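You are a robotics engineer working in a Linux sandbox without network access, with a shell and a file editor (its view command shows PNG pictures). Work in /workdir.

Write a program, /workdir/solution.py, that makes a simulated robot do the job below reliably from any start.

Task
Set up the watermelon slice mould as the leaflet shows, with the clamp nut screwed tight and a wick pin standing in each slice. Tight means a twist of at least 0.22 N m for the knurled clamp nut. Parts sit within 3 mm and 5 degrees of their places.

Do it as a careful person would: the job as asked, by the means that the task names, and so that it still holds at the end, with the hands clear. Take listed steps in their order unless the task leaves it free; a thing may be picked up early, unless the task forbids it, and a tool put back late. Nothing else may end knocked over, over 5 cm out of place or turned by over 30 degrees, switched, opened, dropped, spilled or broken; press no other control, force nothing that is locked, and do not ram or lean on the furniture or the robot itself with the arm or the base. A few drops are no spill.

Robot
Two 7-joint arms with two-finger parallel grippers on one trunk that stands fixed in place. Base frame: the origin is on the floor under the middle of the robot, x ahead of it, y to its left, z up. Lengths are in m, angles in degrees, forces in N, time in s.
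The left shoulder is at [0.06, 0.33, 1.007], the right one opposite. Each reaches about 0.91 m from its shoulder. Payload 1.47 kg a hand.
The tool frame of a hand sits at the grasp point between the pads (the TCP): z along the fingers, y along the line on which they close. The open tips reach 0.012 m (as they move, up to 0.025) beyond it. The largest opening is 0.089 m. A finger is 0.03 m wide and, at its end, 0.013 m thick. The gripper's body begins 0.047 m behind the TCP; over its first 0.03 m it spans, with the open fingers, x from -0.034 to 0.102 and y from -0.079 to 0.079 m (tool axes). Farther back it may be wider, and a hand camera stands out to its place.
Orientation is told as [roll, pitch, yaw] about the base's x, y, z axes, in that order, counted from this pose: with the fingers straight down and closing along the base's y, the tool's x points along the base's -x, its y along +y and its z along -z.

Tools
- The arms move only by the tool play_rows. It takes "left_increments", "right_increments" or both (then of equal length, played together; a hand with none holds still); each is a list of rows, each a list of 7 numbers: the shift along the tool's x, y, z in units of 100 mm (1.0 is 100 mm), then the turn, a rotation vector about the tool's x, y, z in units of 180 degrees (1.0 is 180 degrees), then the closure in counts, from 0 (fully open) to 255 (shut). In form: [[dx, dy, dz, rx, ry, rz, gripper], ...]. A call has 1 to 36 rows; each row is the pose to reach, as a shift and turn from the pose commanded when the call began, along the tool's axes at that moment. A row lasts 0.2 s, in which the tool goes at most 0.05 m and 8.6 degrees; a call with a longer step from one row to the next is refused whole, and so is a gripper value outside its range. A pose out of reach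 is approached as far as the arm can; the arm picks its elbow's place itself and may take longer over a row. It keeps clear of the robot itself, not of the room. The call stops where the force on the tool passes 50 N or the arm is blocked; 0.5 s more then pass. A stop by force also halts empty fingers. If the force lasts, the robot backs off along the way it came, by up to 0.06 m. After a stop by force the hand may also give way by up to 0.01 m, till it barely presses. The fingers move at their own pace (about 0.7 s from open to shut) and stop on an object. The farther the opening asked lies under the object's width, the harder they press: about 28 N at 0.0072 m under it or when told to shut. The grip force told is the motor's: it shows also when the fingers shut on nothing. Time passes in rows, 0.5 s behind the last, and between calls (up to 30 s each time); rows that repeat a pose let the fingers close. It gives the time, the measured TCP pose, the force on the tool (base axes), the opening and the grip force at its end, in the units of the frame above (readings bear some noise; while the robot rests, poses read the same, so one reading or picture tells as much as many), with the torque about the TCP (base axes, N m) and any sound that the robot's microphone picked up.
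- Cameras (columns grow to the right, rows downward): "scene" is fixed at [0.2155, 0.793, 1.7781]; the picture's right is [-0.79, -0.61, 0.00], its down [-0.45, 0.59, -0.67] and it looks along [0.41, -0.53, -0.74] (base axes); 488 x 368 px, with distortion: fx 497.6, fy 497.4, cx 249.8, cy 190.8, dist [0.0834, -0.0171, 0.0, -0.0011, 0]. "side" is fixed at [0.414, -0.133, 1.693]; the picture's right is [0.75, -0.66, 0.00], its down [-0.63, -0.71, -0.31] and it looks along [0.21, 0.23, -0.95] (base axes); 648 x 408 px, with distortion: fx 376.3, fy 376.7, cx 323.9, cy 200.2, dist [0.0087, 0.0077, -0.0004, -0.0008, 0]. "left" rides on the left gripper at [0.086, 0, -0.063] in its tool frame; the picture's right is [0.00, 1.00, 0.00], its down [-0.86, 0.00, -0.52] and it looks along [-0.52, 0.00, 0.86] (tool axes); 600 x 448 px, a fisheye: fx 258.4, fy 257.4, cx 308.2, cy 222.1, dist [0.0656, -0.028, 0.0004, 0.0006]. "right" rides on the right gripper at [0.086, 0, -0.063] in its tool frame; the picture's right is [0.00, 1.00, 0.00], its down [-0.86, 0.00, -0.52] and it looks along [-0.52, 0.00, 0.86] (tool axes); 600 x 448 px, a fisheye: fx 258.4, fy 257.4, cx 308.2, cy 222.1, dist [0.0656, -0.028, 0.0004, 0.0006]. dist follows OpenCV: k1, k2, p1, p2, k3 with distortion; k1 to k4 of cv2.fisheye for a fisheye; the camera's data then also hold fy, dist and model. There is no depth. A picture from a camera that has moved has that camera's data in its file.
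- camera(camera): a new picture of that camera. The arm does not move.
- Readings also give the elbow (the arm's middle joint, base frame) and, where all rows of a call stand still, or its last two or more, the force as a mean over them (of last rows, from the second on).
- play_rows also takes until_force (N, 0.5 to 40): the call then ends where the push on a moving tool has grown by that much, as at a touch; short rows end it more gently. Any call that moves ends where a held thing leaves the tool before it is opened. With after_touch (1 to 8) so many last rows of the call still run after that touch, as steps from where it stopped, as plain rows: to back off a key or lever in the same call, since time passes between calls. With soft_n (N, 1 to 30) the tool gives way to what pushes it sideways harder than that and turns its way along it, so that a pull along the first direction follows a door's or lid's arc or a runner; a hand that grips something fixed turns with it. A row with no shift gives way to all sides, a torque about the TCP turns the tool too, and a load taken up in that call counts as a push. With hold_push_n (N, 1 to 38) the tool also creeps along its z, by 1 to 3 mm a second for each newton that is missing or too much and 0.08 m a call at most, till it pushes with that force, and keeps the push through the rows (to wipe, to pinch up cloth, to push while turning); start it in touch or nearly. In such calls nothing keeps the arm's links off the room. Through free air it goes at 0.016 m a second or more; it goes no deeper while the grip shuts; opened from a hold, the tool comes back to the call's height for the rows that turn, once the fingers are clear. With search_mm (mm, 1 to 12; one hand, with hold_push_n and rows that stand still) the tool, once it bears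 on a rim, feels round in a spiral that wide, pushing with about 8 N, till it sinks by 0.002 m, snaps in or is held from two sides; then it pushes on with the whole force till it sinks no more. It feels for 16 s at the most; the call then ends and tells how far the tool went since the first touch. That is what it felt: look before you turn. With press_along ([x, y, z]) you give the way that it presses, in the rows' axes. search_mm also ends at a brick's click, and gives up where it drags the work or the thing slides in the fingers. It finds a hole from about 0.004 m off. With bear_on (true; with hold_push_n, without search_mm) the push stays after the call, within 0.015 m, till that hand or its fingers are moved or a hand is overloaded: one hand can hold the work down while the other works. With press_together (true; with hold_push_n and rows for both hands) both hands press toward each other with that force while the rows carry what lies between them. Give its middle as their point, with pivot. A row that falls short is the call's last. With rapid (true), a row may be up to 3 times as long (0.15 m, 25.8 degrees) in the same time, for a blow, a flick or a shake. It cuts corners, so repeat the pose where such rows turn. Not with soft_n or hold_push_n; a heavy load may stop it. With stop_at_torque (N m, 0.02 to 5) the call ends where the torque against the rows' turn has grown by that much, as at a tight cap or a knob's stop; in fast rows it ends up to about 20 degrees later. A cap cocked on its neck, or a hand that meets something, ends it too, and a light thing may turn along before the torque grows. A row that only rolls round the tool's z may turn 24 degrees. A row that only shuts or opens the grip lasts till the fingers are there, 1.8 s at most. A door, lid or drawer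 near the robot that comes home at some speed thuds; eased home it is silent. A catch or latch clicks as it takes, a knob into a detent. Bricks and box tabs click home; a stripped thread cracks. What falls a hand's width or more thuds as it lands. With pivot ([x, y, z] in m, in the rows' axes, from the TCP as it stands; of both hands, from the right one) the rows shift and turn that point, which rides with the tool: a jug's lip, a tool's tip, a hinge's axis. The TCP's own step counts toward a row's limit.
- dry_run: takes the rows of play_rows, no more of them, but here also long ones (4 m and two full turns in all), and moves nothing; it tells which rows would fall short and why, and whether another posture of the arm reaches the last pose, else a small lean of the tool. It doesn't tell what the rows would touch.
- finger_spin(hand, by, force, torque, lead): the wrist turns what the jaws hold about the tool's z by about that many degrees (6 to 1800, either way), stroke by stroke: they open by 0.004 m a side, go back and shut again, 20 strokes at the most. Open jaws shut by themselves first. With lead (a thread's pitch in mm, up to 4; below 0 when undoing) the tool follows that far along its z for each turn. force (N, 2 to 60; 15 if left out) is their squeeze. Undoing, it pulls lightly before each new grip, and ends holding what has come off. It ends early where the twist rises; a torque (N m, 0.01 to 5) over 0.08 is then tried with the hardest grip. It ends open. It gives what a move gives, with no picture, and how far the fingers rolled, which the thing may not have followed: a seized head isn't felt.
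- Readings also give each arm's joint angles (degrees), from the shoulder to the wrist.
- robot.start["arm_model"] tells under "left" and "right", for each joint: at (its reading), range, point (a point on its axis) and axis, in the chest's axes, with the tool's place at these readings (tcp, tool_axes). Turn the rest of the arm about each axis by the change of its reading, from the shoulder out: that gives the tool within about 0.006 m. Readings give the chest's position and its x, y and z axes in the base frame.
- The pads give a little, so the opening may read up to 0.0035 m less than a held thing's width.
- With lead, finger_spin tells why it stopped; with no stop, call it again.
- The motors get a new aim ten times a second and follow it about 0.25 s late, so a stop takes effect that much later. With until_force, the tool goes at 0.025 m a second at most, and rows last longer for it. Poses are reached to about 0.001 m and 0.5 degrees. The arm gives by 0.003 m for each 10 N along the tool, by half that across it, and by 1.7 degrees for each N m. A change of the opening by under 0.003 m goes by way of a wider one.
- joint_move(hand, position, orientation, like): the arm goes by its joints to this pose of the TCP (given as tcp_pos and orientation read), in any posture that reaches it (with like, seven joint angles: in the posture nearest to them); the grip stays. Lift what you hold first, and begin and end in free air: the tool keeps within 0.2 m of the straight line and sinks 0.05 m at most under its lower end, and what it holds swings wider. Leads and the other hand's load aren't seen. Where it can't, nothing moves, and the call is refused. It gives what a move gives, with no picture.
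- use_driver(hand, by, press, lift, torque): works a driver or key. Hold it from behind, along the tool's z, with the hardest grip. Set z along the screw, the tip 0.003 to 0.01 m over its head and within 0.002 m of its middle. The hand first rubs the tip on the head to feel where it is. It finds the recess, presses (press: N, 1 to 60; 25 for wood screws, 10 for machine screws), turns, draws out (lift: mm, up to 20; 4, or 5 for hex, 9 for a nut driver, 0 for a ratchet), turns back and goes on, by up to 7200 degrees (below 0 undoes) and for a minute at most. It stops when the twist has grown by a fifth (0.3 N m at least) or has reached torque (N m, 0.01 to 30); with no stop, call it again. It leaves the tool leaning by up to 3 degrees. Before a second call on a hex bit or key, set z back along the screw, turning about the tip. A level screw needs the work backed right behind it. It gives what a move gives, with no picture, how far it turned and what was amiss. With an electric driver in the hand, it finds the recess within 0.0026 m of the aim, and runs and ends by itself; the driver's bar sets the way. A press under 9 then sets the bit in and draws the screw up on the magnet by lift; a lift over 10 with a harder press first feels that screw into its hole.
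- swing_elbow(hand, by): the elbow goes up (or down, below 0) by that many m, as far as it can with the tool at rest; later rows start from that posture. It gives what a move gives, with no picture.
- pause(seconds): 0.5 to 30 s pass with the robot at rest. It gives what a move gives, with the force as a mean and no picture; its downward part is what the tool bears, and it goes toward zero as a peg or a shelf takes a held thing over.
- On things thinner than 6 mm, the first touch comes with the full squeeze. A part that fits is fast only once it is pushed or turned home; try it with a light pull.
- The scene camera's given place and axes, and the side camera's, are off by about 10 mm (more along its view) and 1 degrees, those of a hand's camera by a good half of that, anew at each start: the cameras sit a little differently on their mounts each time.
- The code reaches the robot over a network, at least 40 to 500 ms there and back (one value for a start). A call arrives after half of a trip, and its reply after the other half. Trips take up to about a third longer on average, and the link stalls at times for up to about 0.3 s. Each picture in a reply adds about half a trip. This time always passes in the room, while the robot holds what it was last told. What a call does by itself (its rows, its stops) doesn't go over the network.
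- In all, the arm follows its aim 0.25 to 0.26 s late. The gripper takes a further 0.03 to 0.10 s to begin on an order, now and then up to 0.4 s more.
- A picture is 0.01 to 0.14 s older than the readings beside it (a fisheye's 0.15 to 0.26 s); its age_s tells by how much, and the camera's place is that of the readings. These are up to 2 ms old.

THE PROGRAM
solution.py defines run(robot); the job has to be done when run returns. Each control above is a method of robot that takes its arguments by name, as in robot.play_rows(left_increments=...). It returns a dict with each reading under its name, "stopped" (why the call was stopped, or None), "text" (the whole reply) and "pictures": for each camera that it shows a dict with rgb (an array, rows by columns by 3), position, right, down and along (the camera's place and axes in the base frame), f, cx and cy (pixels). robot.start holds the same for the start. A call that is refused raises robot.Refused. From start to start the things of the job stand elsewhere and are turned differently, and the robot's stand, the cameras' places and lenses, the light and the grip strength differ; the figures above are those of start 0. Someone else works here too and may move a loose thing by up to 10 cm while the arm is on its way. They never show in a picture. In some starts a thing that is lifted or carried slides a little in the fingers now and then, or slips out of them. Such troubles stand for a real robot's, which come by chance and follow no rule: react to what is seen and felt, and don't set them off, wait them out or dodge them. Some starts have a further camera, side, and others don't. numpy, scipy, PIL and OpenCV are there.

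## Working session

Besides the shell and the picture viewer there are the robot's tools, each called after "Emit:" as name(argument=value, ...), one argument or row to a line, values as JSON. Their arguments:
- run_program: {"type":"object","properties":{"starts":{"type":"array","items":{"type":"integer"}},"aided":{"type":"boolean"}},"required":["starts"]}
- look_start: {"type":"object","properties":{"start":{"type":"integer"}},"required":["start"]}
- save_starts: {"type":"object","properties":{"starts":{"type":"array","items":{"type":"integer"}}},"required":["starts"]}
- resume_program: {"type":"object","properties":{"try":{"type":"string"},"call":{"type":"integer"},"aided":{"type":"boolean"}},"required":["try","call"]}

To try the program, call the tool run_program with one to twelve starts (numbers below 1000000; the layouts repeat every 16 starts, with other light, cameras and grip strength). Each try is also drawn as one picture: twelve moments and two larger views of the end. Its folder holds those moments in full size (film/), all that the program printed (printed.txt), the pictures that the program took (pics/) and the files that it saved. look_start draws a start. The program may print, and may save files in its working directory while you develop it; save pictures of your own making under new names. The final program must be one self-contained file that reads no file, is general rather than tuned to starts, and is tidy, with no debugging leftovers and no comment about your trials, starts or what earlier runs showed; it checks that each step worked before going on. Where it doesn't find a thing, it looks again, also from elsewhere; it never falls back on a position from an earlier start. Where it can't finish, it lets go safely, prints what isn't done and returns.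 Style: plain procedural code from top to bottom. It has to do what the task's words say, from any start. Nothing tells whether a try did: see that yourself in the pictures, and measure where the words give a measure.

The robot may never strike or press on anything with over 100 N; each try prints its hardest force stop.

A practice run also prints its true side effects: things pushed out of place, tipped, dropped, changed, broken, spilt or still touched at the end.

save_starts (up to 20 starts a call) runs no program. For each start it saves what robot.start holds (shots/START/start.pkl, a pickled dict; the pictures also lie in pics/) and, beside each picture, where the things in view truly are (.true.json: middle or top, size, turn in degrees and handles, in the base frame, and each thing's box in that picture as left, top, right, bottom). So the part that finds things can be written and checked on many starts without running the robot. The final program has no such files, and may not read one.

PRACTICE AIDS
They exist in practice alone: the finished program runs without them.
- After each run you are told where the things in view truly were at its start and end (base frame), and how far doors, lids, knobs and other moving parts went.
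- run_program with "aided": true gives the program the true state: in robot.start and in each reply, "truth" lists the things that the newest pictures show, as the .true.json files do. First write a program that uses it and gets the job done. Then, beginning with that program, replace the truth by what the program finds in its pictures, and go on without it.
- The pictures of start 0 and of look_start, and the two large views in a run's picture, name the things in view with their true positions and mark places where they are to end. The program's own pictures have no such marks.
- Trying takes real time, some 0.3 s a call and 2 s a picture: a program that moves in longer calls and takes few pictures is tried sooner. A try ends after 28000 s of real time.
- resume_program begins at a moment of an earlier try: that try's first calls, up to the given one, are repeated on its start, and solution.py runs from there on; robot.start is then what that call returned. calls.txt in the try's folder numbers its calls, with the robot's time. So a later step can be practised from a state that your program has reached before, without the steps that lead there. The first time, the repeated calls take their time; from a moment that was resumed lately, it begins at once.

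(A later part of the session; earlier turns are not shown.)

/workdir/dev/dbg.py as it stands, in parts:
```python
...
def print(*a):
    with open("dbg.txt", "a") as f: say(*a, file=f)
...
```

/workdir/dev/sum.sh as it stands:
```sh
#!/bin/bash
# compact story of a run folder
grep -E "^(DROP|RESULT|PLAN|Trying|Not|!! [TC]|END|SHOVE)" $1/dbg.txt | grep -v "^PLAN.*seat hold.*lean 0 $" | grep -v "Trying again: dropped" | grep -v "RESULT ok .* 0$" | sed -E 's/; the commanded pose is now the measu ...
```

```bash
cd /workdir; for s in 500 502 507 509; do echo "=== $s"; cat runs/028_start$s/printed.txt | tail -3; dev/sum.sh runs/028_start$s 190 | head -40; done
```

```text
=== 500
Trying again: the pin is not in its seat
!! TROUBLE c265 t552 [([26, 32, 29], 81.0, 64)]
PLAN pin 8 c281 t595 NONE [[0.337, 0.806, 0.486, 0.653], [-0.46, 0.591, -0.662, 0.159], [-0.821, 0.0, 0.571, 0.744]]
SHOVE left [0. 0. 161.] [-0.0303 0.0175 0. ]
PLAN pin 8 c299 t660 left over hold [0. 0. 6.] [-0. 62. 72.] - [-10. 22.] [0.669 0.099 0.824] lean 152 
Trying again: the pin is not between the fingers
!! TROUBLE c308 t683 [([26, 32, 29], 81.0, 64)]
PLAN pin 8 c325 t724 NONE [[0.331, 0.863, 0.38, 0.658], [-0.568, 0.504, -0.651, 0.158], [-0.754, 0.0, 0.657, 0.74]]
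SHOVE left [0. 0. 161.] [-0.0303 0.0175 0. ]
PLAN pin 8 c343 t790 left mat hold [0. 0. 6.] [0. -4. -135.] [0. 45. 45.] [-10. 24.] [0.66 0.088 0.812] lean 139 [0.593, 0.224, 0.745]), 90)
PLAN pin 8 c347 t808 left mat hold [0. 0. 6.] [10. -5. -129.] [0. 45. 45.] [-10. 24.] [0.658 0.091 0.812] lean 139 [0.593, 0.224, 0.745]), 90)
Trying again: the pin is not between the fingers
!! TROUBLE c356 t831 [([29, 27, 24], 80.0, 75)]
PLAN pin 8 c372 t872 left mat hold [0. 0. 6.] [0. -1. -137.] [0. 45. 45.] [-10. 24.] [0.657 0.088 0.809] lean 136 [0.593, 0.224, 0.745]), 90)
PLAN pin 8 c376 t891 left mat hold [0. 0. 6.] [0. -1. -142.] [0. 45. 45.] [-10. 24.] [0.655 0.09 0.809] lean 136 [0.593, 0.224, 0.745]), 90)
PLAN pin 8 c381 t908 left mat hold [0. 0. 6.] [0. -1. -148.] [0. 45. 45.] [-10. 24.] [0.653 0.093 0.809] lean 136 [0.593, 0.224, 0.745]), 90)
PLAN pin 8 c386 t924 left mat hold [0. 0. 6.] [10. -2. -143.] [0. 45. 45.] [-10. 24.] [0.651 0.096 0.809] lean 136 [0.593, 0.224, 0.745]), 90)
PLAN pin 8 c391 t940 left mat hold [0. 0. 6.] [10. -2. -148.] [0. 45. 45.] [-10. 24.] [0.65 0.1 0.809] lean 136 [0.593, 0.224, 0.745]), 90)
Trying again: the pin is not between the fingers
!! TROUBLE c400 t961 [([29, 27, 24], 80.0, 75)]
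PLAN pin 8 c415 t1001 left mat hold [0. 0. 6.] [0. 2. -137.] [0. 45. 45.] [-10. 24.] [0.656 0.086 0.808] lean 133 [0.593, 0.224, 0.745]), 90)
PLAN pin 8 c419 t1019 left mat hold [0. 0. 6.] [0. 2. -143.] [0. 45. 45.] [-10. 24.] [0.653 0.089 0.808] lean 133 [0.593, 0.224, 0.745]), 90)
PLAN pin 8 c424 t1034 left mat hold [0. 0. 6.] [11. 1. -138.] [0. 45. 45.] [-10. 24.] [0.651 0.093 0.808] lean 133 [0.593, 0.224, 0.745]), 90)
Trying again: the pin is not between the fingers
!! TROUBLE c433 t1055 [([29, 27, 24], 80.0, 75)]
PLAN pin 8 c449 t1096 left mat hold [0. 0. 6.] [0. -1. -136.] [0. 45. 45.] [-10. 24.] [0.658 0.087 0.809] lean 136 [0.593, 0.224, 0.745]), 90)
Trying again: the pin is not between the fingers
!! TROUBLE c457 t1118 [([29, 27, 24], 80.0, 75)]
PLAN pin 8 c473 t1159 left mat hold [0. 0. 6.] [-7. 41. 79.] [-0. -30. -180.] [10. 24.] [0.678 0.096 0.822] lean 161 [0.6 , 0.3 , 0.745]), 90)
Trying again: the pin is not between the fingers
!! TROUBLE c482 t1189 [([29, 27, 24], 80.0, 75)]
END t1199
=== 502
Trying again: the nut is not in its seat
!! TROUBLE c167 t310 [([-20, 37, 54], 55.0, 116)]
END t714
=== 507
Trying again: the pin is not in its seat
!! TROUBLE c270 t531 [([31, 28, 27], 70.0, 67)]
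PLAN pin 8 c286 t573 left mat hold [0. 0. 18.] [41. -29. -123.] [0. 30. 45.] [-10. 24.] [0.754 0.096 0.818] lean 139 [0.694, 0.224, 0.745]), 90)
Trying again: the pin is not between the fingers
!! TROUBLE c294 t594 [([31, 28, 27], 70.0, 67)]
PLAN pin 8 c311 t637 left mat hold [0. 0. 18.] [40. -31. -121.] [0. 30. 45.] [-10. 24.] [0.756 0.096 0.818] lean 140 [0.694, 0.224, 0.745]), 90)
Trying again: the pin is not between the fingers
!! TROUBLE c319 t658 [([31, 28, 27], 70.0, 67)]
PLAN pin 8 c335 t699 left over hold [0. 0. 24.] [-30. 64. 73.] - [-14. 24.] [0.777 0.099 0.829] lean 162 
Trying again: the pin is not between the fingers
!! TROUBLE c345 t723 [([31, 28, 27], 70.0, 67)]
PLAN pin 8 c362 t764 left over hold [0. 0. 24.] [-30. 64. 73.] - [-14. 24.] [0.777 0.098 0.83 ] lean 162 
Trying again: the pin is not between the fingers
!! TROUBLE c372 t788 [([31, 28, 27], 70.0, 67)]
PLAN pin 8 c388 t828 left over hold [0. 0. 24.] [-30. 64. 73.] - [-14. 24.] [0.777 0.098 0.829] lean 162 
Trying again: the pin is not between the fingers
!! TROUBLE c398 t852 [([31, 28, 27], 70.0, 67)]
PLAN pin 8 c415 t894 left over hold [0. 0. 6.] [-45. 69. 60.] - [-10. 22.] [0.776 0.095 0.828] lean 159 
Trying again: the left hand fell short
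!! TROUBLE c417 t903 [([31, 28, 27], 70.0, 67)]
PLAN pin 8 c419 t905 left over hold [0. 0. 6.] [-45. 69. 60.] - [-10. 22.] [0.776 0.095 0.828] lean 159 
Trying again: the pin is not between the fingers
!! TROUBLE c430 t929 [([31, 28, 27], 70.0, 67)]
PLAN pin 8 c447 t970 left over hold [0. 0. 24.] [-31. 62. 70.] - [-14. 24.] [0.776 0.098 0.828] lean 160 
Trying again: the pin is not between the fingers
!! TROUBLE c457 t994 [([31, 28, 27], 70.0, 67)]
PLAN pin 8 c474 t1035 left over hold [0. 0. 24.] [-31. 63. 72.] - [-14. 24.] [0.776 0.098 0.829] lean 161 
Trying again: the pin is not between the fingers
!! TROUBLE c484 t1059 [([31, 28, 27], 70.0, 67)]
PLAN pin 8 c500 t1099 left over hold [0. 0. 6.] [-45. 68. 58.] - [-10. 22.] [0.776 0.095 0.828] lean 158 
Trying again: the left hand fell short
!! TROUBLE c502 t1107 [([31, 28, 27], 70.0, 67)]
PLAN pin 8 c504 t1110 left over hold [0. 0. 6.] [-45. 68. 58.] - [-10. 22.] [0.776 0.095 0.828] lean 158 
Trying again: the pin is not between the fingers
!! TROUBLE c515 t1133 [([31, 28, 27], 70.0, 67)]
PLAN pin 8 c532 t1174 left mat hold [0. 0. 18.] [40. -31. -121.] [0. 30. 45.] [-10. 24.] [0.756 0.096 0.819] lean 141 [0.694, 0.224, 0.745]), 90)
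Trying again: the pin is not between the fingers
!! TROUBLE c540 t1195 [([31, 28, 27], 70.0, 67)]
PLAN pin 8 c556 t1237 left over hold [0. 0. 24.] [-31. 62. 71.] - [-14. 24.] [0.776 0.097 0.829] lean 160 
Trying again: the pin is not between the fingers
=== 509
Trying again: the pin is not in its seat
!! TROUBLE c277 t508 [([-25, 35, 27], 31.0, 67)]
PLAN pin 9 c293 t546 NONE [[-0.412, -0.902, 0.131, 0.622], [-0.859, 0.432, 0.274, 0.141], [-0.304, -0.0, -0.953, 0.827]]
SHOVE left [0. 0. -167.] [-0.0175 0.0303 0. ]
PLAN pin 9 c311 t606 right mat hold [0. 0. 6.] [-0. 53. -98.] [-0. -0. 180.] [-10. 24.] [0.632 0.187 0.818] lean 143 [0.605, 0.02 , 0.745]), 90)
Trying again: the pin is not between the fingers
!! TROUBLE c322 t636 [([-25, 35, 27], 32.0, 67)]
PLAN pin 9 c339 t676 NONE [[-0.431, -0.891, 0.143, 0.621], [-0.846, 0.454, 0.281, 0.141], [-0.315, 0.0, -0.949, 0.827]]
SHOVE left [0. 0. -167.] [-0.0175 0.0303 0. ]
PLAN pin 9 c358 t737 NONE [[-0.409, -0.903, 0.129, 0.622], [-0.862, 0.429, 0.271, 0.141], [-0.3, 0.0, -0.954, 0.827]]
SHOVE left [0. 0. -167.] [-0.0175 0.0303 0. ]
PLAN pin 9 c377 t798 left over hold [0. 0. 6.] [15. 55. -94.] - [-10. 22.] [0.63 0.185 0.818] lean 145 
Trying again: the pin is not between the fingers
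!! TROUBLE c385 t815 [([-25, 34, 27], 34.0, 68)]
PLAN pin 9 c403 t856 left over hold [0. 0. 6.] [15. 55. -96.] - [-10. 22.] [0.631 0.185 0.818] lean 145 
Trying again: the pin is not between the fingers
!! TROUBLE c411 t872 [([-25, 34, 27], 34.0, 68)]
PLAN pin 9 c430 t914 NONE [[-0.402, -0.908, 0.12, 0.622], [-0.87, 0.419, 0.259, 0.142], [-0.286, 0.0, -0.958, 0.827]]
SHOVE left [0. 0. -167.] [-0.0175 0.0303 0. ]
END t939
```

```bash
cd /workdir; for s in 501 503 504 505 506 508 510 511; do echo "=== $s"; dev/sum.sh runs/028_start$s 170 | head; grep -c "blocked" runs/028_start$s/dbg.txt; grep OFFS runs/028_start$s/dbg.txt | tail -1;  grep -c OFFS runs/028_start$s/dbg.txt; done
```

```text
=== 501
END t652
5
OFFS t648 2.3 1.3 3.0 3.5 1.7 2.3 | 2 1 4 4 1 2
9
=== 503
END t652
3
OFFS t648 1.7 1.6 0.4 2.6 1.6 2.8 | 2 2 0 3 1 3
11
=== 504
END t797
16
OFFS t793 1.2 3.5 2.2 3.1 2.8 2.9 | 1 4 2 3 3 3
8
=== 505
END t657
5
OFFS t653 2.0 2.4 2.5 2.2 2.9 1.8 | 2 2 2 2 3 1
9
=== 506
END t744
6
OFFS t740 2.1 2.4 1.8 2.0 3.1 2.5 | 2 2 2 2 3 3
13
=== 508
END t680
7
OFFS t676 2.4 2.9 2.5 3.0 2.7 3.1 | 3 3 3 3 3 3
10
=== 510
END t831
12
OFFS t826 2.2 2.2 3.0 3.3 2.8 3.1 | 2 2 3 4 3 3
8
=== 511
Trying again: stopped in row 7 (right hand): the held thing left the tool
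!! TROUBLE c44 t122 [([124, -192, 16], -57.0, 0)]
END t720
4
OFFS t716 1.9 3.2 3.0 2.7 3.2 3.0 | 2 3 3 3 4 3
7
```

```bash
cd /workdir; for s in 500 507 509; do echo "=== $s"; awk '/TROUBLE/{exit} {print}' runs/028_start$s/dbg.txt | tac | awk '{print} /^PLAN/{exit}' | tac | cut -c1-200; done; echo; echo === 502;  awk '/TROUBLE/{exit} {print}' runs/028_start502/dbg.txt | tac | awk '{print} /^PLAN/{exit}' | tac | cut -c1-200; awk '/TROUBLE/{p=1} p{print}' runs/028_start502/dbg.txt | grep -v "pic " | cut -c1-200 | head -30
```

```text
=== 500
PLAN pin 8 c205 t438 left seat hold [ 0.  0. 55.] [  0.  10. 150.] [   0.   10. -150.] [-4. 19.] [ 0.645 -0.08   0.739] lean 0 
  [pic 39 left]
  match [48.] [1.]
   update pin true-est [-0.3  0.4  0.3] dyaw 0.0 tilt 2 est 1.4
   at c211 t454 err [-0.3 -0.5 -0.1] F [0.2, -0.4, 1.1] Mz -0.01 w 0.0277
   shut c212 t455 err [-0.3 -0.6  0. ] F [0.7, -0.4, 0.5] Mz -0.02 w 0.0122
   lifted pin true-est [-0.7  0.4  0. ] dyaw 0.0 tilt 3 est 0.1
  [pic 40 left]
   pan [0.6361 0.0804 0.7387] -0.06 [([0.636, 0.081, 0.768], -95.0)]
   hover pin true-est [-0.6  0.1  0.4] dyaw 0.1 tilt 2 est 0.1
   down 10.2 c217 t465 err [ 0.1 -0.1  0. ] F [0.0, 0.5, 0.1] Mz 0.0 w 0.0122
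!! blocked
   down 10.0 c219 t469 err [ 0.2 -0.5  0. ] F [-0.4, -0.1, 0.3] Mz -0.01 w 0.0122
!! blocked
   down 10.0 c221 t472 err [ 0.5 -0.1  0. ] F [0.3, -0.3, 0.5] Mz 0.01 w 0.0122
!! blocked
   down 10.0 c223 t476 err [0.6 0.1 0. ] F [0.0, 0.2, 0.9] Mz -0.02 w 0.0122
!! blocked
   down 9.8 c225 t479 err [ 0.7 -0.3  0. ] F [-0.3, -0.3, 0.1] Mz 0.01 w 0.0122
!! blocked
   down 9.8 c227 t483 err [1.3 0.1 0. ] F [0.3, -1.0, -0.9] Mz -0.03 w 0.0122
!! blocked
   down 9.9 c229 t486 err [-0.1  0.3  0. ] F [-0.1, -0.5, 1.1] Mz 0.02 w 0.0122
!! blocked
   down 9.7 c231 t490 err [0.4 0.3 0. ] F [0.4, 0.5, 0.7] Mz -0.04 w 0.0122
!! blocked
   down 9.7 c233 t493 err [0.7 0.  0. ] F [-0.6, -0.2, 0.7] Mz 0.03 w 0.0122
!! blocked
   down 9.6 c235 t497 err [0.7 0.3 0. ] F [-0.2, 1.2, 0.3] Mz -0.02 w 0.0122
!! blocked
   down 9.2 c237 t500 err [0.2 0.4 0. ] F [-0.3, 0.0, -0.1] Mz -0.01 w 0.0122
!! blocked
   down 9.2 c239 t504 err [1.2 1.  0. ] F [0.2, -0.4, 1.0] Mz -0.03 w 0.0122
!! blocked
   down 8.7 c241 t507 err [0.2 0.2 0. ] F [-0.5, 0.4, 0.4] Mz 0.02 w 0.0122
!! blocked
   down 8.1 c243 t511 err [1.3 0.4 0. ] F [0.0, 0.0, -0.4] Mz -0.01 w 0.0122
!! blocked
   down 7.2 c245 t515 err [1.1 0.2 0. ] F [-0.2, -0.1, -0.2] Mz -0.01 w 0.0122
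!! blocked
   down 6.6 c247 t518 err [1.6 0.6 0. ] F [0.3, -0.3, -0.4] Mz 0.0 w 0.0116
!! blocked
   down 5.6 c249 t522 err [1.1 1.4 0. ] F [0.2, 0.3, -0.4] Mz -0.03 w 0.0116
!! blocked
   down 4.4 c251 t526 err [1. 1. 0.] F [-0.5, 0.3, 0.0] Mz 0.01 w 0.0116
   down 3.0 c252 t528 err [2.3 1.9 0.3] F [1.8, 0.3, -0.3] Mz 0.04 w 0.0116
   down -0.1 c253 t529 err [4.5 1.8 1.8] F [1.4, -0.1, 0.5] Mz 0.01 w 0.0116
   in pin true-est [-11.8  -6.7   5.4] dyaw 2.1 tilt 35 est 0.1
  [pic 41 left]
   off aim c257 t539 err [3.5 2.  1.9] F [0.5, -0.6, -0.6] Mz 0.02 w 0.0158
  [pic 42 left]
  ## call 260 left hand out of reach, approached as far as the arm can: row 1
  elbow [5.4, 36.3, 20.5, 80.6, -21.7, 63.6, -102.7] [0.1 0.2 0.5]
  [pic 43 left]
  [pic 44 left]
Trying again: the pin is not in its seat
  [pic 45 scene]
=== 507
PLAN pin 8 c225 t447 left seat hold [ 0.  0. 55.] [  0.  25. 150.] [   0.   25. -150.] [-8. 19.] [ 0.745 -0.08   0.739] lean 0 
  [pic 42 left]
  match [45.] [1.]
   update pin true-est [-0.3  0.3  0.2] dyaw 0.1 tilt 2 est 1.3
   at c231 t462 err [-0.9  0.  -0.2] F [-0.1, 0.6, 0.5] Mz -0.04 w 0.0275
   shut c232 t463 err [-1.  -0.2 -0.1] F [0.8, 0.2, -0.7] Mz 0.03 w 0.0121
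   lifted pin true-est [-0.3  0.5  0.2] dyaw 0.0 tilt 2 est 0.1
  [pic 43 left]
   pan [0.736  0.08   0.7388] -0.02 [([0.736, 0.08, 0.768], -94.0)]
   hover pin true-est [-0.5 -0.4 -0.2] dyaw -0.1 tilt 2 est 0.2
   down 9.7 c237 t473 err [-0.1  0.6  0. ] F [0.0, -0.3, 1.4] Mz 0.03 w 0.0121
!! blocked
   down 9.7 c239 t476 err [0.9 0.3 0. ] F [-0.9, -0.4, -0.2] Mz 0.01 w 0.0121
!! blocked
   down 9.8 c241 t479 err [-0.1  0.8  0. ] F [0.1, 0.5, 0.2] Mz -0.03 w 0.0121
!! blocked
   down 9.7 c243 t482 err [ 0.1 -0.2  0. ] F [-0.3, 0.4, 0.6] Mz 0.03 w 0.0121
!! blocked
   down 9.5 c245 t486 err [-0.4  0.5  0. ] F [0.1, 0.1, 0.3] Mz -0.03 w 0.0121
!! blocked
   down 9.3 c247 t489 err [0.8 0.2 0. ] F [0.4, 0.7, 0.9] Mz 0.01 w 0.0121
!! blocked
   down 8.8 c249 t492 err [ 0.7 -0.   0. ] F [0.6, 0.6, 0.2] Mz 0.0 w 0.0121
!! blocked
   down 8.6 c251 t496 err [0.5 0.5 0. ] F [0.9, -0.6, 0.9] Mz 0.0 w 0.0121
!! blocked
   down 7.9 c253 t499 err [0.7 1.3 0. ] F [-0.7, -0.9, -0.5] Mz 0.03 w 0.0121
!! blocked
   down 7.2 c255 t503 err [ 1.3 -0.4  0. ] F [0.5, 0.2, 0.0] Mz -0.02 w 0.0121
!! blocked
   down 5.9 c257 t506 err [0.6 0.8 0. ] F [-0.3, -0.8, 0.8] Mz -0.01 w 0.0114
!! blocked
   down 5.1 c259 t510 err [1.4 0.8 0. ] F [1.5, 0.8, -0.1] Mz 0.01 w 0.0114
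   down 4.4 c260 t511 err [2.8 0.9 0.4] F [1.2, 1.0, 0.2] Mz 0.0 w 0.0114
   in pin true-est [-9.5 -5.1  2.8] dyaw 3.9 tilt 26 est 0.3
  [pic 44 left]
  [pic 45 left]
  [pic 46 left]
  [pic 47 left]
Trying again: the pin is not in its seat
  [pic 48 scene]
=== 509
PLAN pin 9 c240 t445 left seat hold [ 0.  0. 55.] [  0.  10. 150.] [  0.  10. 150.] [ 4. 19.] [ 0.585 -0.03   0.739] lean 0 
   off aim c241 t451 err [ 3.1 -1.6 -1.5] F [-0.2, -0.3, 0.2] Mz 0.01 w 0.0278
  [pic 44 left]
  match [47.] [1.]
   update pin true-est [-0.5 -0.1  0. ] dyaw 0.0 tilt 2 est 1.7
   at c245 t457 err [-0.7 -0.9 -0.1] F [0.8, 0.5, 0.0] Mz 0.0 w 0.0278
   shut c246 t458 err [ 0.  -0.7  0.3] F [0.2, -0.1, -0.3] Mz 0.01 w 0.012
   lifted pin true-est [ 0.1 -0.4  0.1] dyaw 0.0 tilt 1 est 0.0
  [pic 45 left]
   pan [0.6356 0.1312 0.739 ] -0.25 [([0.636, 0.131, 0.768], -94.0)]
   hover pin true-est [-0.4  0.1  0.7] dyaw 1.0 tilt 1 est 0.0
   down 9.4 c251 t466 err [ 0.6 -0.5  0. ] F [-0.6, 0.4, 0.5] Mz 0.0 w 0.012
!! blocked
   down 9.3 c253 t470 err [ 0.9 -0.5  0. ] F [-0.2, 0.5, 0.6] Mz 0.0 w 0.012
!! blocked
   down 9.1 c255 t473 err [-0.2 -0.1  0. ] F [-0.4, 0.4, 0.0] Mz -0.01 w 0.012
!! blocked
   down 8.6 c257 t476 err [0.4 0.3 0. ] F [-0.2, 0.7, -0.3] Mz 0.0 w 0.012
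!! blocked
   down 8.0 c259 t479 err [ 1.2 -0.5  0. ] F [0.7, -0.7, 0.3] Mz 0.01 w 0.012
!! blocked
   down 7.0 c261 t482 err [ 0.2 -0.9  0. ] F [0.1, 0.0, -0.6] Mz -0.02 w 0.012
!! blocked
   down 5.9 c263 t485 err [-0.1 -0.2  0. ] F [0.3, -0.3, 0.5] Mz -0.01 w 0.012
!! blocked
   down 4.3 c265 t489 err [ 0.6 -0.5  0. ] F [-0.8, 0.0, -0.7] Mz -0.02 w 0.0114
   down 3.8 c266 t490 err [ 1.4 -1.2  0.1] F [2.3, -0.5, -1.0] Mz 0.01 w 0.0114
   in pin true-est [-9.5  4.9  4.2] dyaw -0.8 tilt 26 est 0.4
  [pic 46 left]
  [pic 47 left]
  ## call 272 left hand out of reach, approached as far as the arm can: row 1
  elbow [3.2, 23.3, 15.9, 100.0, -16.7, 55.4, -103.7] [ 0.1  0.3 -1.6]
  [pic 48 left]
  [pic 49 left]
Trying again: the pin is not in its seat
  [pic 50 scene]

=== 502
PLAN nut 7 c144 t273 left seat hold [ 0.  0. 30.] [  0.  10. 179.] [  0.  10. 150.] [ 0. 17.] [0.733 0.254 0.739] lean 0 
  [pic 35 left]
  match [129.] [0.8062]
   update nut true-est [-0.5 -0.1  0.5] dyaw 0.4 tilt 0 est 0.0
  [pic 36 left]
  match [152.] [0.8553]
   update nut true-est [-0.3  0.   0.5] dyaw 0.9 tilt 0 est 0.0
   at c151 t283 err [ 1.2 -0.4 -1.3] F [-0.2, -0.2, 0.1] Mz 0.02 w 0.0499
   shut c152 t284 err [ 1.1 -0.4 -1.4] F [-0.4, 0.3, -0.3] Mz -0.03 w 0.0319
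   lifted nut true-est [ 0.2 -0.2  0.5] dyaw 0.9 tilt 0 est 0.0
  [pic 37 left]
   pan [0.6349 0.0302 0.7385] 0.10 [([0.635, 0.03, 0.768], -90.0)]
   hover nut true-est [-0.5 -0.3  0.4] dyaw 1.0 tilt 0 est 0.3
   down -0.6 c157 t293 err [ 0.6 -0.5  0. ] F [-1.3, 0.1, -2.7] Mz 0.02 w 0.0316
   in nut true-est [-0.4  0.4  0.4] dyaw 2.0 tilt 0 est 0.3
  [pic 38 left]
   seated nut true-est [-19.2  36.9 -20.5] dyaw -5.1 tilt 116 est 2.7
  off [-0.1952 -0.0154  1.3447] 2.652058440932027
  match [134.] [0.0522]
  [pic 39 left]
  [pic 40 left]
  [pic 41 left]
   seated nut true-est [-20.2  38.4 -19.4] dyaw -5.0 tilt 116 est 3.8
  off [ 0.0737 -0.2686  0.2045] 3.7596364413371215
  match [130. 125. 134.] [0.0308 0.048  0.0149]
Trying again: the nut is not in its seat
  [pic 42 scene]
!! TROUBLE c167 t310 [([-20, 37, 54], 55.0, 116)]
search nut [0.6125 0.0709 0.7851] 0.23940588120414028
search nut [0.6988 0.0437 0.7716] 0.12371486231821373
  ## call 196 right hand out of reach, approached as far as the arm can: row 1
  elbow [12.9, 41.1, 19.8, 77.1, -14.3, 64.1, 7.7] [0.2 1.9 1. ]
search nut [ 0.6602 -0.0299  0.7696] 0.1453413083687646
  ## call 199 right hand out of reach, approached as far as the arm can: row 1
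  elbow [11.3, 48.1, 27.2, 67.8, -29.6, 67.0, -100.2] [ 0.9  2.7 -0.3]
search nut [0.6779 0.0778 0.7732] 0.13902925468161204
search nut [0.6129 0.0703 0.7862] 0.47283626218811403
search nut [0.5878 0.0367 0.7882] 0.2616718466897578
   off aim c231 t482 err [ 0.6 -0.9  3.6] F [-1.2, 0.3, -0.1] Mz 0.01 w 0.0496
search nut [0.8661 0.0438 0.776 ] 0.3753137707188132
search nut [0.6473 0.1333 0.7491] 0.22216648625815139
search nut [0.696  0.0349 0.7843] 0.16424464522651164
search nut [0.611  0.2328 0.7421] 0.08547008547008546
search nut [0.6109 0.3271 0.7422] 0.07018759018759019
search nut [0.611  0.2796 0.7426] 0.18259510161542467
  ## call 285 right hand out of reach, approached as far as the arm can: row 1
  elbow [10.3, 24.8, 7.2, 90.1, -11.7, 62.9, -103.5] [1.2 1.5 0.5]
search nut [0.6209 0.0564 0.7922] 0.43420823003653447
search nut [0.6987 0.0216 0.7841] 0.15384248535222783
search nut [0.6513 0.0727 0.7811] 0.20224201861552302
search nut [ 0.6501 -0.0055  0.7669] 0.13499880718309662
Stopped, since the nut was not found. Not done: tightening the nut, standing the wick pins.
  ## call 314 right hand out of reach, approached as far as the arm can: row 1
  elbow [16.2, 47.4, 22.4, 67.9, -26.0, 65.8, -101.9] [0.1 0.7 0.1]
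END t714
```

```bash
cd /workdir; cat dev/calls.py; cat dev/err.py; python3 dev/calls.py runs/028_start502 155-160 | cut -c1-260; grep -h -B1 "in nut" runs/028_*/dbg.txt | grep -v "^--"
```

```text
import pickle,sys,numpy as np
L=pickle.load(open('runs/%s/log.pkl'%sys.argv[1],'rb'))
for spec in sys.argv[2:]:
    a,b=map(int,spec.split('-'))
    for i in range(a,b+1):
        n,d=L[i]
        if n.startswith('snap'): print(i,n); continue
        A=d['args']; h=A.get('hand') or ('left' if 'left_increments' in A else 'right'); rows=A.get(h+'_increments')
        t=[l for l in d["text"].split("\n") if not l.startswith(("left_", "right_", "time", "chest", "left joints", "right joints", "stops so far"))]
        print(i,n,h,'t%.1f'%d['time'],('%d rows last %s'%(len(rows),(np.array(rows[-1])*[100,100,100,180,180,180,1]).round(0).astype(int).tolist()) if rows else A),{k:v for k,v in A.items() if rows and 'incr' not in k},d[h+'_tcp_pos'],d[h+'_orientation'],d[h+'_joint angles'],'F',d[h+'_contact_force'],'w',d[h+'_grip_width'],' | '.join(t)[:int(__import__('os').environ.get('W',150))])
    print()
exec(open('dev/o2.py').read())
L=pickle.load(open('runs/%s/log.pkl'%sys.argv[1],'rb')); a,b=map(int,sys.argv[2].split('-'))
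for i in range(a,b+1):
    n,d=L[i]
    if n.startswith('snap'): continue
    A=d['args']; h=A.get('hand') or ('left' if 'left_increments' in A else 'right'); load_state(L[i+1][1]['state']); T=tool_at(d[h+'_tcp_pos'],d[h+'_orientation'])
    e=inverse(AIM[h])@T
    print(i,n,h,len(A.get(h+'_increments',[])),(1000*(T-AIM[h])[:3,3]).round(1),'rot %.1f'%np.degrees(length(Rotation.from_matrix(e[:3,:3]).as_rotvec())),d[h+'_orientation'],np.round(d[h+'_joint angles']).astype(int),'S' if d['stopped'] else '')
   down -0.6 c144 t320 err [ 0.7 -0.2  0. ] F [0.1, 0.0, -0.2] Mz 0.0 w 0.0318
   in nut true-est [-0.4  0.4  0.2] dyaw 7.2 tilt 0 est 0.3
   down -0.2 c159 t298 err [ 1.1 -0.7  0. ] F [-0.1, 0.5, 0.2] Mz 0.01 w 0.0316
   in nut true-est [-1.   0.7 -0.3] dyaw -3.1 tilt 0 est 0.2
   down -0.6 c157 t293 err [ 0.6 -0.5  0. ] F [-1.3, 0.1, -2.7] Mz 0.02 w 0.0316
   in nut true-est [-0.4  0.4  0.4] dyaw 2.0 tilt 0 est 0.3
   down -0.4 c154 t283 err [0.7 0.8 0. ] F [0.4, 0.9, 1.1] Mz 0.03 w 0.0319
   in nut true-est [-0.8 -0.6 -0.3] dyaw -1.2 tilt 0 est 0.0
   down 2.6 c185 t386 err [-0.8  0.5  0.1] F [0.3, 0.1, 0.8] Mz 0.01 w 0.0317
   in nut true-est [-1.1 -1.  -2.6] dyaw -4.8 tilt 0 est 0.1
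   down -0.3 c143 t287 err [0.4 0.3 0. ] F [1.1, -0.1, 0.6] Mz 0.02 w 0.032
   in nut true-est [-0.4 -0.3 -0.2] dyaw 1.0 tilt 0 est 0.2
   down -0.3 c171 t346 err [0.9 1.1 0. ] F [-0.7, 0.1, -0.3] Mz -0.02 w 0.0315
   in nut true-est [-0.8 -1.1 -0.4] dyaw 3.2 tilt 0 est 0.2
   down 1.3 c164 t335 err [ 1.2 -0.3  0. ] F [-0.8, 0.5, -0.2] Mz -0.02 w 0.032
   in nut true-est [-0.3  0.5  0.1] dyaw 1.1 tilt 1 est 0.5
   down -0.4 c153 t295 err [0.7 0.8 0. ] F [0.7, -0.2, 0.0] Mz -0.02 w 0.0316
   in nut true-est [-0.8 -0.8 -0.1] dyaw -6.0 tilt 0 est 0.3
   down -0.4 c156 t300 err [0.5 0.5 0. ] F [0.7, 0.5, 0.9] Mz 0.0 w 0.0318
   in nut true-est [-0.4 -0.5 -0.3] dyaw 1.0 tilt 0 est 0.3
   down -0.2 c171 t394 err [0.5 0.1 0. ] F [0.2, 0.8, 1.4] Mz -0.01 w 0.0319
   in nut true-est [-0.8 -0.4 -0.1] dyaw 1.2 tilt 0 est 0.3
   down -0.3 c185 t383 err [0.8 0.4 0. ] F [0.6, -1.2, -0.2] Mz -0.04 w 0.032
   in nut true-est [-1.5 -0.6 -0.4] dyaw 5.1 tilt 0 est 0.3Traceback (most recent call last):
  File "/workdir/dev/calls.py", line 2, in <module>
    L=pickle.load(open('runs/%s/log.pkl'%sys.argv[1],'rb'))
                  ~~~~^^^^^^^^^^^^^^^^^^^^^^^^^^^^^^^^^^^^
FileNotFoundError: [Errno 2] No such file or directory: 'runs/runs/028_start502/log.pkl'
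```

```bash
cd /workdir; python3 dev/calls.py 028_start502 155-160 | cut -c1-330; python3 - <<'E'
import pickle
L=pickle.load(open('runs/028_start502/log.pkl','rb'))
for i in range(154,162):
    n,d=L[i]
    print(i,n,[ (t['centre'],t['yaw'],t['tilt']) for t in d.get('truth',[]) if 'nut' in t['name']], d.get('sound'))
E
ls runs/028_start502 runs/028_start502/film; cat dev/o2.py
```

```text
155 snap camera
156 play_rows left t289.9 2 rows last [-1, 0, 5, 0, 0, 0, 255] {} [0.6344, 0.0307, 0.8635] [0.4, 9.9, 149.9] [19.4, 33.6, 9.7, 91.2, -6.2, 45.9, 0.9] F [-0.5, 0.5, -0.8] w 0.0319 
157 play_rows left t292.6 12 rows last [-5, 0, 32, 0, 0, 0, 255] {'until_force': 6} [0.6339, 0.0307, 0.838] [0.4, 9.8, 149.9] [19.5, 35.6, 9.5, 92.3, -6.6, 42.8, 1.1] F [-1.3, 0.1, -2.7] w 0.0316 stopped in row 10 (left hand): the force on the tool changed by as much as was asked; the commanded pose now lies on the row's line, a
158 play_rows left t293.6 1 rows last [0, 0, 0, 0, 0, 0, 134] {} [0.6347, 0.0313, 0.8403] [0.4, 9.8, 149.9] [19.4, 35.5, 9.5, 92.1, -6.5, 43.2, 1.0] F [-0.5, 0.2, 0.3] w 0.0415 
159 play_rows left t295.2 5 rows last [9, 0, -54, 0, 0, 0, 134] {} [0.6322, 0.0303, 0.8952] [0.4, 9.8, 149.9] [19.2, 31.1, 10.2, 89.7, -5.7, 50.0, 0.6] F [-0.8, -0.6, -0.2] w 0.0415 
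160 snap camera

154 play_rows [([0.636, 0.029, 0.843], -134.0, 0)] None
155 snap camera [([0.636, 0.029, 0.843], -134.0, 0)] None
156 play_rows [([0.636, 0.03, 0.838], -134.0, 0)] None
157 play_rows [([0.635, 0.03, 0.812], -133.0, 0)] None
158 play_rows [([0.615, 0.067, 0.793], 55.0, 116)] None
159 play_rows [([0.615, 0.067, 0.793], 55.0, 116)] None
160 snap camera [([0.615, 0.067, 0.793], 55.0, 116)] None
161 play_rows [([0.615, 0.067, 0.793], 55.0, 116)] None
runs/028_start502:
calls.txt
dbg.txt
film
film.png
log.pkl
pics
printed.txt
solution.py

runs/028_start502/film:
00_0s.png
01_27s.png
02_54s.png
03_112s.png
04_143s.png
05_182s.png
06_231s.png
07_289s.png
08_346s.png
09_461s.png
10_576s.png
11_714s.png
import glob,pickle,time,sys
for f in sorted(glob.glob('src/[0-9]_*.py')): exec(open(f).read())
np.set_printoptions(precision=4,suppress=True,linewidth=200)
def shots(path):
    L=pickle.load(open(path,'rb')); last={}; out=[]
    for n,(tag,r) in enumerate(L):
        last.update(r)
        if tag.startswith('snap'):
            for c,p in r['pictures'].items():
                if c in SIDE:
                    s=dict(p,hand=c,tool=tool_at(last[c+'_tcp_pos'],last[c+'_orientation']),rgb=p['rgb'].astype(np.float32),tag=tag,truth=last.get('truth'),n=n,w=last[c+'_grip_width'],
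                           tools={h:tool_at(last[h+'_tcp_pos'],last[h+'_orientation']) for h in SIDE},time=last['time'],state=r.get('state'))
                    out.append(s)
    return out
def ready(V):
    for s in V: s['clear']=clear_view(s,s['w'])
    return V
def save(name,L,cols):
    H=max(i.shape[0] for i in L);W=max(i.shape[1] for i in L)
    L=[cv2.copyMakeBorder(np.clip(i if i.ndim==3 else np.dstack([i]*3),0,255).astype(np.uint8),0,H-i.shape[0]+2,0,W-i.shape[1]+2,0) for i in L]
    while len(L)%cols: L.append(L[0]*0)
    cv2.imwrite(name,np.vstack([np.hstack(L[i:i+cols]) for i in range(0,len(L),cols)])[...,::-1])
def crop(s,c,half,z=3,img=None):
    u,v=project(s,np.array(c)).round().astype(int); im=s['rgb'] if img is None else img
    M=np.float32([[z,0,-(u-half)*z],[0,z,-(v-half)*z]])
    return np.clip(cv2.warpAffine(im,M,(2*half*z,2*half*z),flags=cv2.INTER_CUBIC),0,255).astype(np.uint8),lambda uv:(uv-[u-half,v-half])*z
def dots(im,uv,col,r=1):
    for u,v in np.reshape(uv,(-1,2)): cv2.circle(im,(int(round(u*16)),int(round(v*16))),int(r*16),col,-1,cv2.LINE_AA,4)
def truths(s,name): return [t for t in s['truth'] if name in t['name']]
def reset():
    for h in SIDE: MOUNT[h]=np.zeros(6); BALANCE[h]=np.ones(3)
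    GLARE['rim']=0.
def tpose(t): return pose_at([*t['centre'][:2],t['foot_top_z'][0]],[0,0,t['yaw']])
def setup(k):
    C=pickle.load(open('v/cal.pkl','rb'))[k]; MOUNT.update(C[0]); BALANCE.update(C[1]); GLARE.update(C[2])
    FRAME.update(pan=C[3],board=C[3],room=np.eye(4)); PARTS[:]=[dict(kind=kd,on='board',pose=p) for kd in STORES for p in STORES[kd]]
def overlay(s,part,pose,half=50,z=4):
    im,f=crop(s,middle_of(part['kind'],pose),half,z); P,N,e=outline_edges(s,part['kind'],pose,height_map(part),look_alikes(s,part),3)
    uv=project(s,P); ok=np.isfinite(e); dots(im,f(uv[ok]),(255,255,0),1); dots(im,f(uv[~ok]),(0,0,255),1); dots(im,f(uv[ok]+N[ok]*e[ok,None]),(255,0,255),1); return im
def load_state(blob):
    for into,what in zip((MOUNT,BALANCE,GLARE,FRAME,PARTS,AIM,OPENING),pickle.loads(blob)):
        if isinstance(into,list): into[:]=what
        else: into.update(what)
```

```bash
cd /workdir; python3 - <<'E'
import pickle,glob
for p in sorted(glob.glob('runs/028_*/log.pkl')):
    L=pickle.load(open(p,'rb')); last=None; out=[]
    for i,(n,d) in enumerate(L):
        T=[t for t in d.get('truth',[]) if 'pan' in t['name'].split()]
        if T:
            c=(round(T[0]['centre'][0]*1000),round(T[0]['centre'][1]*1000),int(T[0]['yaw']))
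            if last and (c[2]!=last[2] or abs(c[0]-last[0])+abs(c[1]-last[1])>1): out.append("c%d:%s"%(i,tuple(a-b for a,b in zip(c,last)))); last=c
            if last is None: last=c
    print(p[5:17],out)
E
for s in 500 507 509 501; do grep -E "stroke|twist" runs/028_start$s/dbg.txt | tail -7 | cut -c1-110; echo; done
```

```text
028_start500 ['c192:(1, 1, -5)', 'c329:(-1, 0, 1)']
028_start501 ['c207:(1, 0, -1)']
028_start502 []
028_start503 []
028_start504 ['c163:(-1, -1, 0)', 'c167:(-2, 0, 0)', 'c175:(-1, -1, 0)']
028_start505 ['c192:(-1, 0, 3)']
028_start506 ['c199:(-1, 1, -1)', 'c219:(1, 1, -1)']
028_start507 ['c172:(0, -1, -2)', 'c176:(0, 1, 1)', 'c180:(0, -1, -1)', 'c200:(1, 1, 0)', 'c204:(0, 0, -1)', 'c212:(0, 0, -1)']
028_start508 ['c203:(-1, 0, 1)', 'c306:(0, 0, -1)', 'c307:(0, 0, 1)']
028_start509 ['c189:(1, 0, -1)', 'c205:(0, 1, -3)']
028_start510 []
028_start511 ['c234:(0, 0, -1)']
   stroke 43 c192 t422 err [0. 0. 0.] F [3.1, 0.9, -0.5] Mz -0.18 w 0.0316
   twist 0.23 c197 t429 err [-0.4 -0.8  5.6] F [-0.6, 0.8, 9.1] Mz 0.27 w 0.032
   twist 0.25 c198 t430 err [-0.4 -0.8  5.6] F [0.1, 0.2, 9.3] Mz 0.29 w 0.032
   twist 0.21 c199 t432 err [-0.4 -0.8  5.6] F [-0.6, 0.1, 7.8] Mz 0.25 w 0.032
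   twist 0.31 c200 t433 err [-0.4 -0.8  5.6] F [-0.5, -0.3, 6.8] Mz 0.35 w 0.032
   twist 0.31 c201 t434 err [-0.4 -0.8  5.6] F [0.1, 1.1, 7.3] Mz 0.35 w 0.032
   twist 0.36 c202 t435 err [-0.4 -0.8  5.6] F [-3.1, 0.5, 7.9] Mz 0.4 w 0.032

   stroke 45 c212 t432 err [0. 0. 0.] F [2.2, 1.4, -0.5] Mz -0.17 w 0.0317
   twist 0.19 c217 t439 err [-1.1 -0.9  5.2] F [0.1, -0.1, 6.1] Mz 0.19 w 0.0321
   twist 0.19 c218 t440 err [-1.1 -0.9  5.2] F [0.1, -0.3, 5.7] Mz 0.19 w 0.0321
   twist 0.21 c219 t441 err [-1.1 -0.9  5.2] F [-0.8, 0.1, 5.9] Mz 0.21 w 0.0321
   twist 0.27 c220 t442 err [-1.2 -0.8  5.2] F [2.7, -3.0, 4.5] Mz 0.27 w 0.0321
   twist 0.30 c221 t443 err [-1.1 -0.8  5.2] F [-1.5, -0.5, 6.0] Mz 0.3 w 0.0321
   twist 0.34 c222 t444 err [-1.2 -0.9  5.1] F [1.0, -0.7, 6.8] Mz 0.34 w 0.0321

   stroke 210 c201 t387 err [ 0.5 -0.1  0.2] F [-3.0, 2.5, -0.3] Mz 0.0 w 0.032
   stroke 43 c205 t394 err [0. 0. 0.] F [1.2, 1.3, -0.9] Mz -0.23 w 0.0316
   twist 0.24 c210 t400 err [-0.4  0.   3.5] F [-1.8, -0.4, 8.1] Mz 0.25 w 0.0318
   twist 0.27 c211 t401 err [-0.4  0.   3.5] F [1.3, -1.6, 4.5] Mz 0.28 w 0.0318
   twist 0.26 c212 t402 err [-0.4  0.   3.5] F [0.9, -0.4, 4.7] Mz 0.27 w 0.0318
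   twist 0.30 c213 t403 err [-0.4  0.   3.5] F [-0.1, 0.5, 6.4] Mz 0.31 w 0.0318
   twist 0.39 c214 t403 err [-0.4  0.   3.5] F [-1.8, 1.2, 7.9] Mz 0.4 w 0.0318

   stroke 210 c195 t365 err [1.4 0.8 0.5] F [-4.0, 2.8, 1.8] Mz 0.04 w 0.0321
   stroke 210 c199 t373 err [1.3 0.6 0.4] F [-3.3, 3.1, -0.4] Mz -0.01 w 0.0317
   stroke 210 c203 t381 err [1.3 0.8 0.2] F [-2.3, 2.8, 0.7] Mz 0.04 w 0.0321
   stroke 46 c207 t387 err [0. 0. 0.] F [3.3, 0.5, 0.0] Mz -0.18 w 0.0318
   twist 0.31 c212 t392 err [-0.1 -0.4  5.4] F [-1.6, 0.9, 6.6] Mz 0.28 w 0.0316
   twist 0.33 c213 t393 err [-0.1 -0.4  5.4] F [0.0, 0.2, 6.9] Mz 0.3 w 0.0316
   twist 0.36 c214 t394 err [-0.1 -0.4  5.4] F [-4.1, 2.0, 8.1] Mz 0.33 w 0.0316
```

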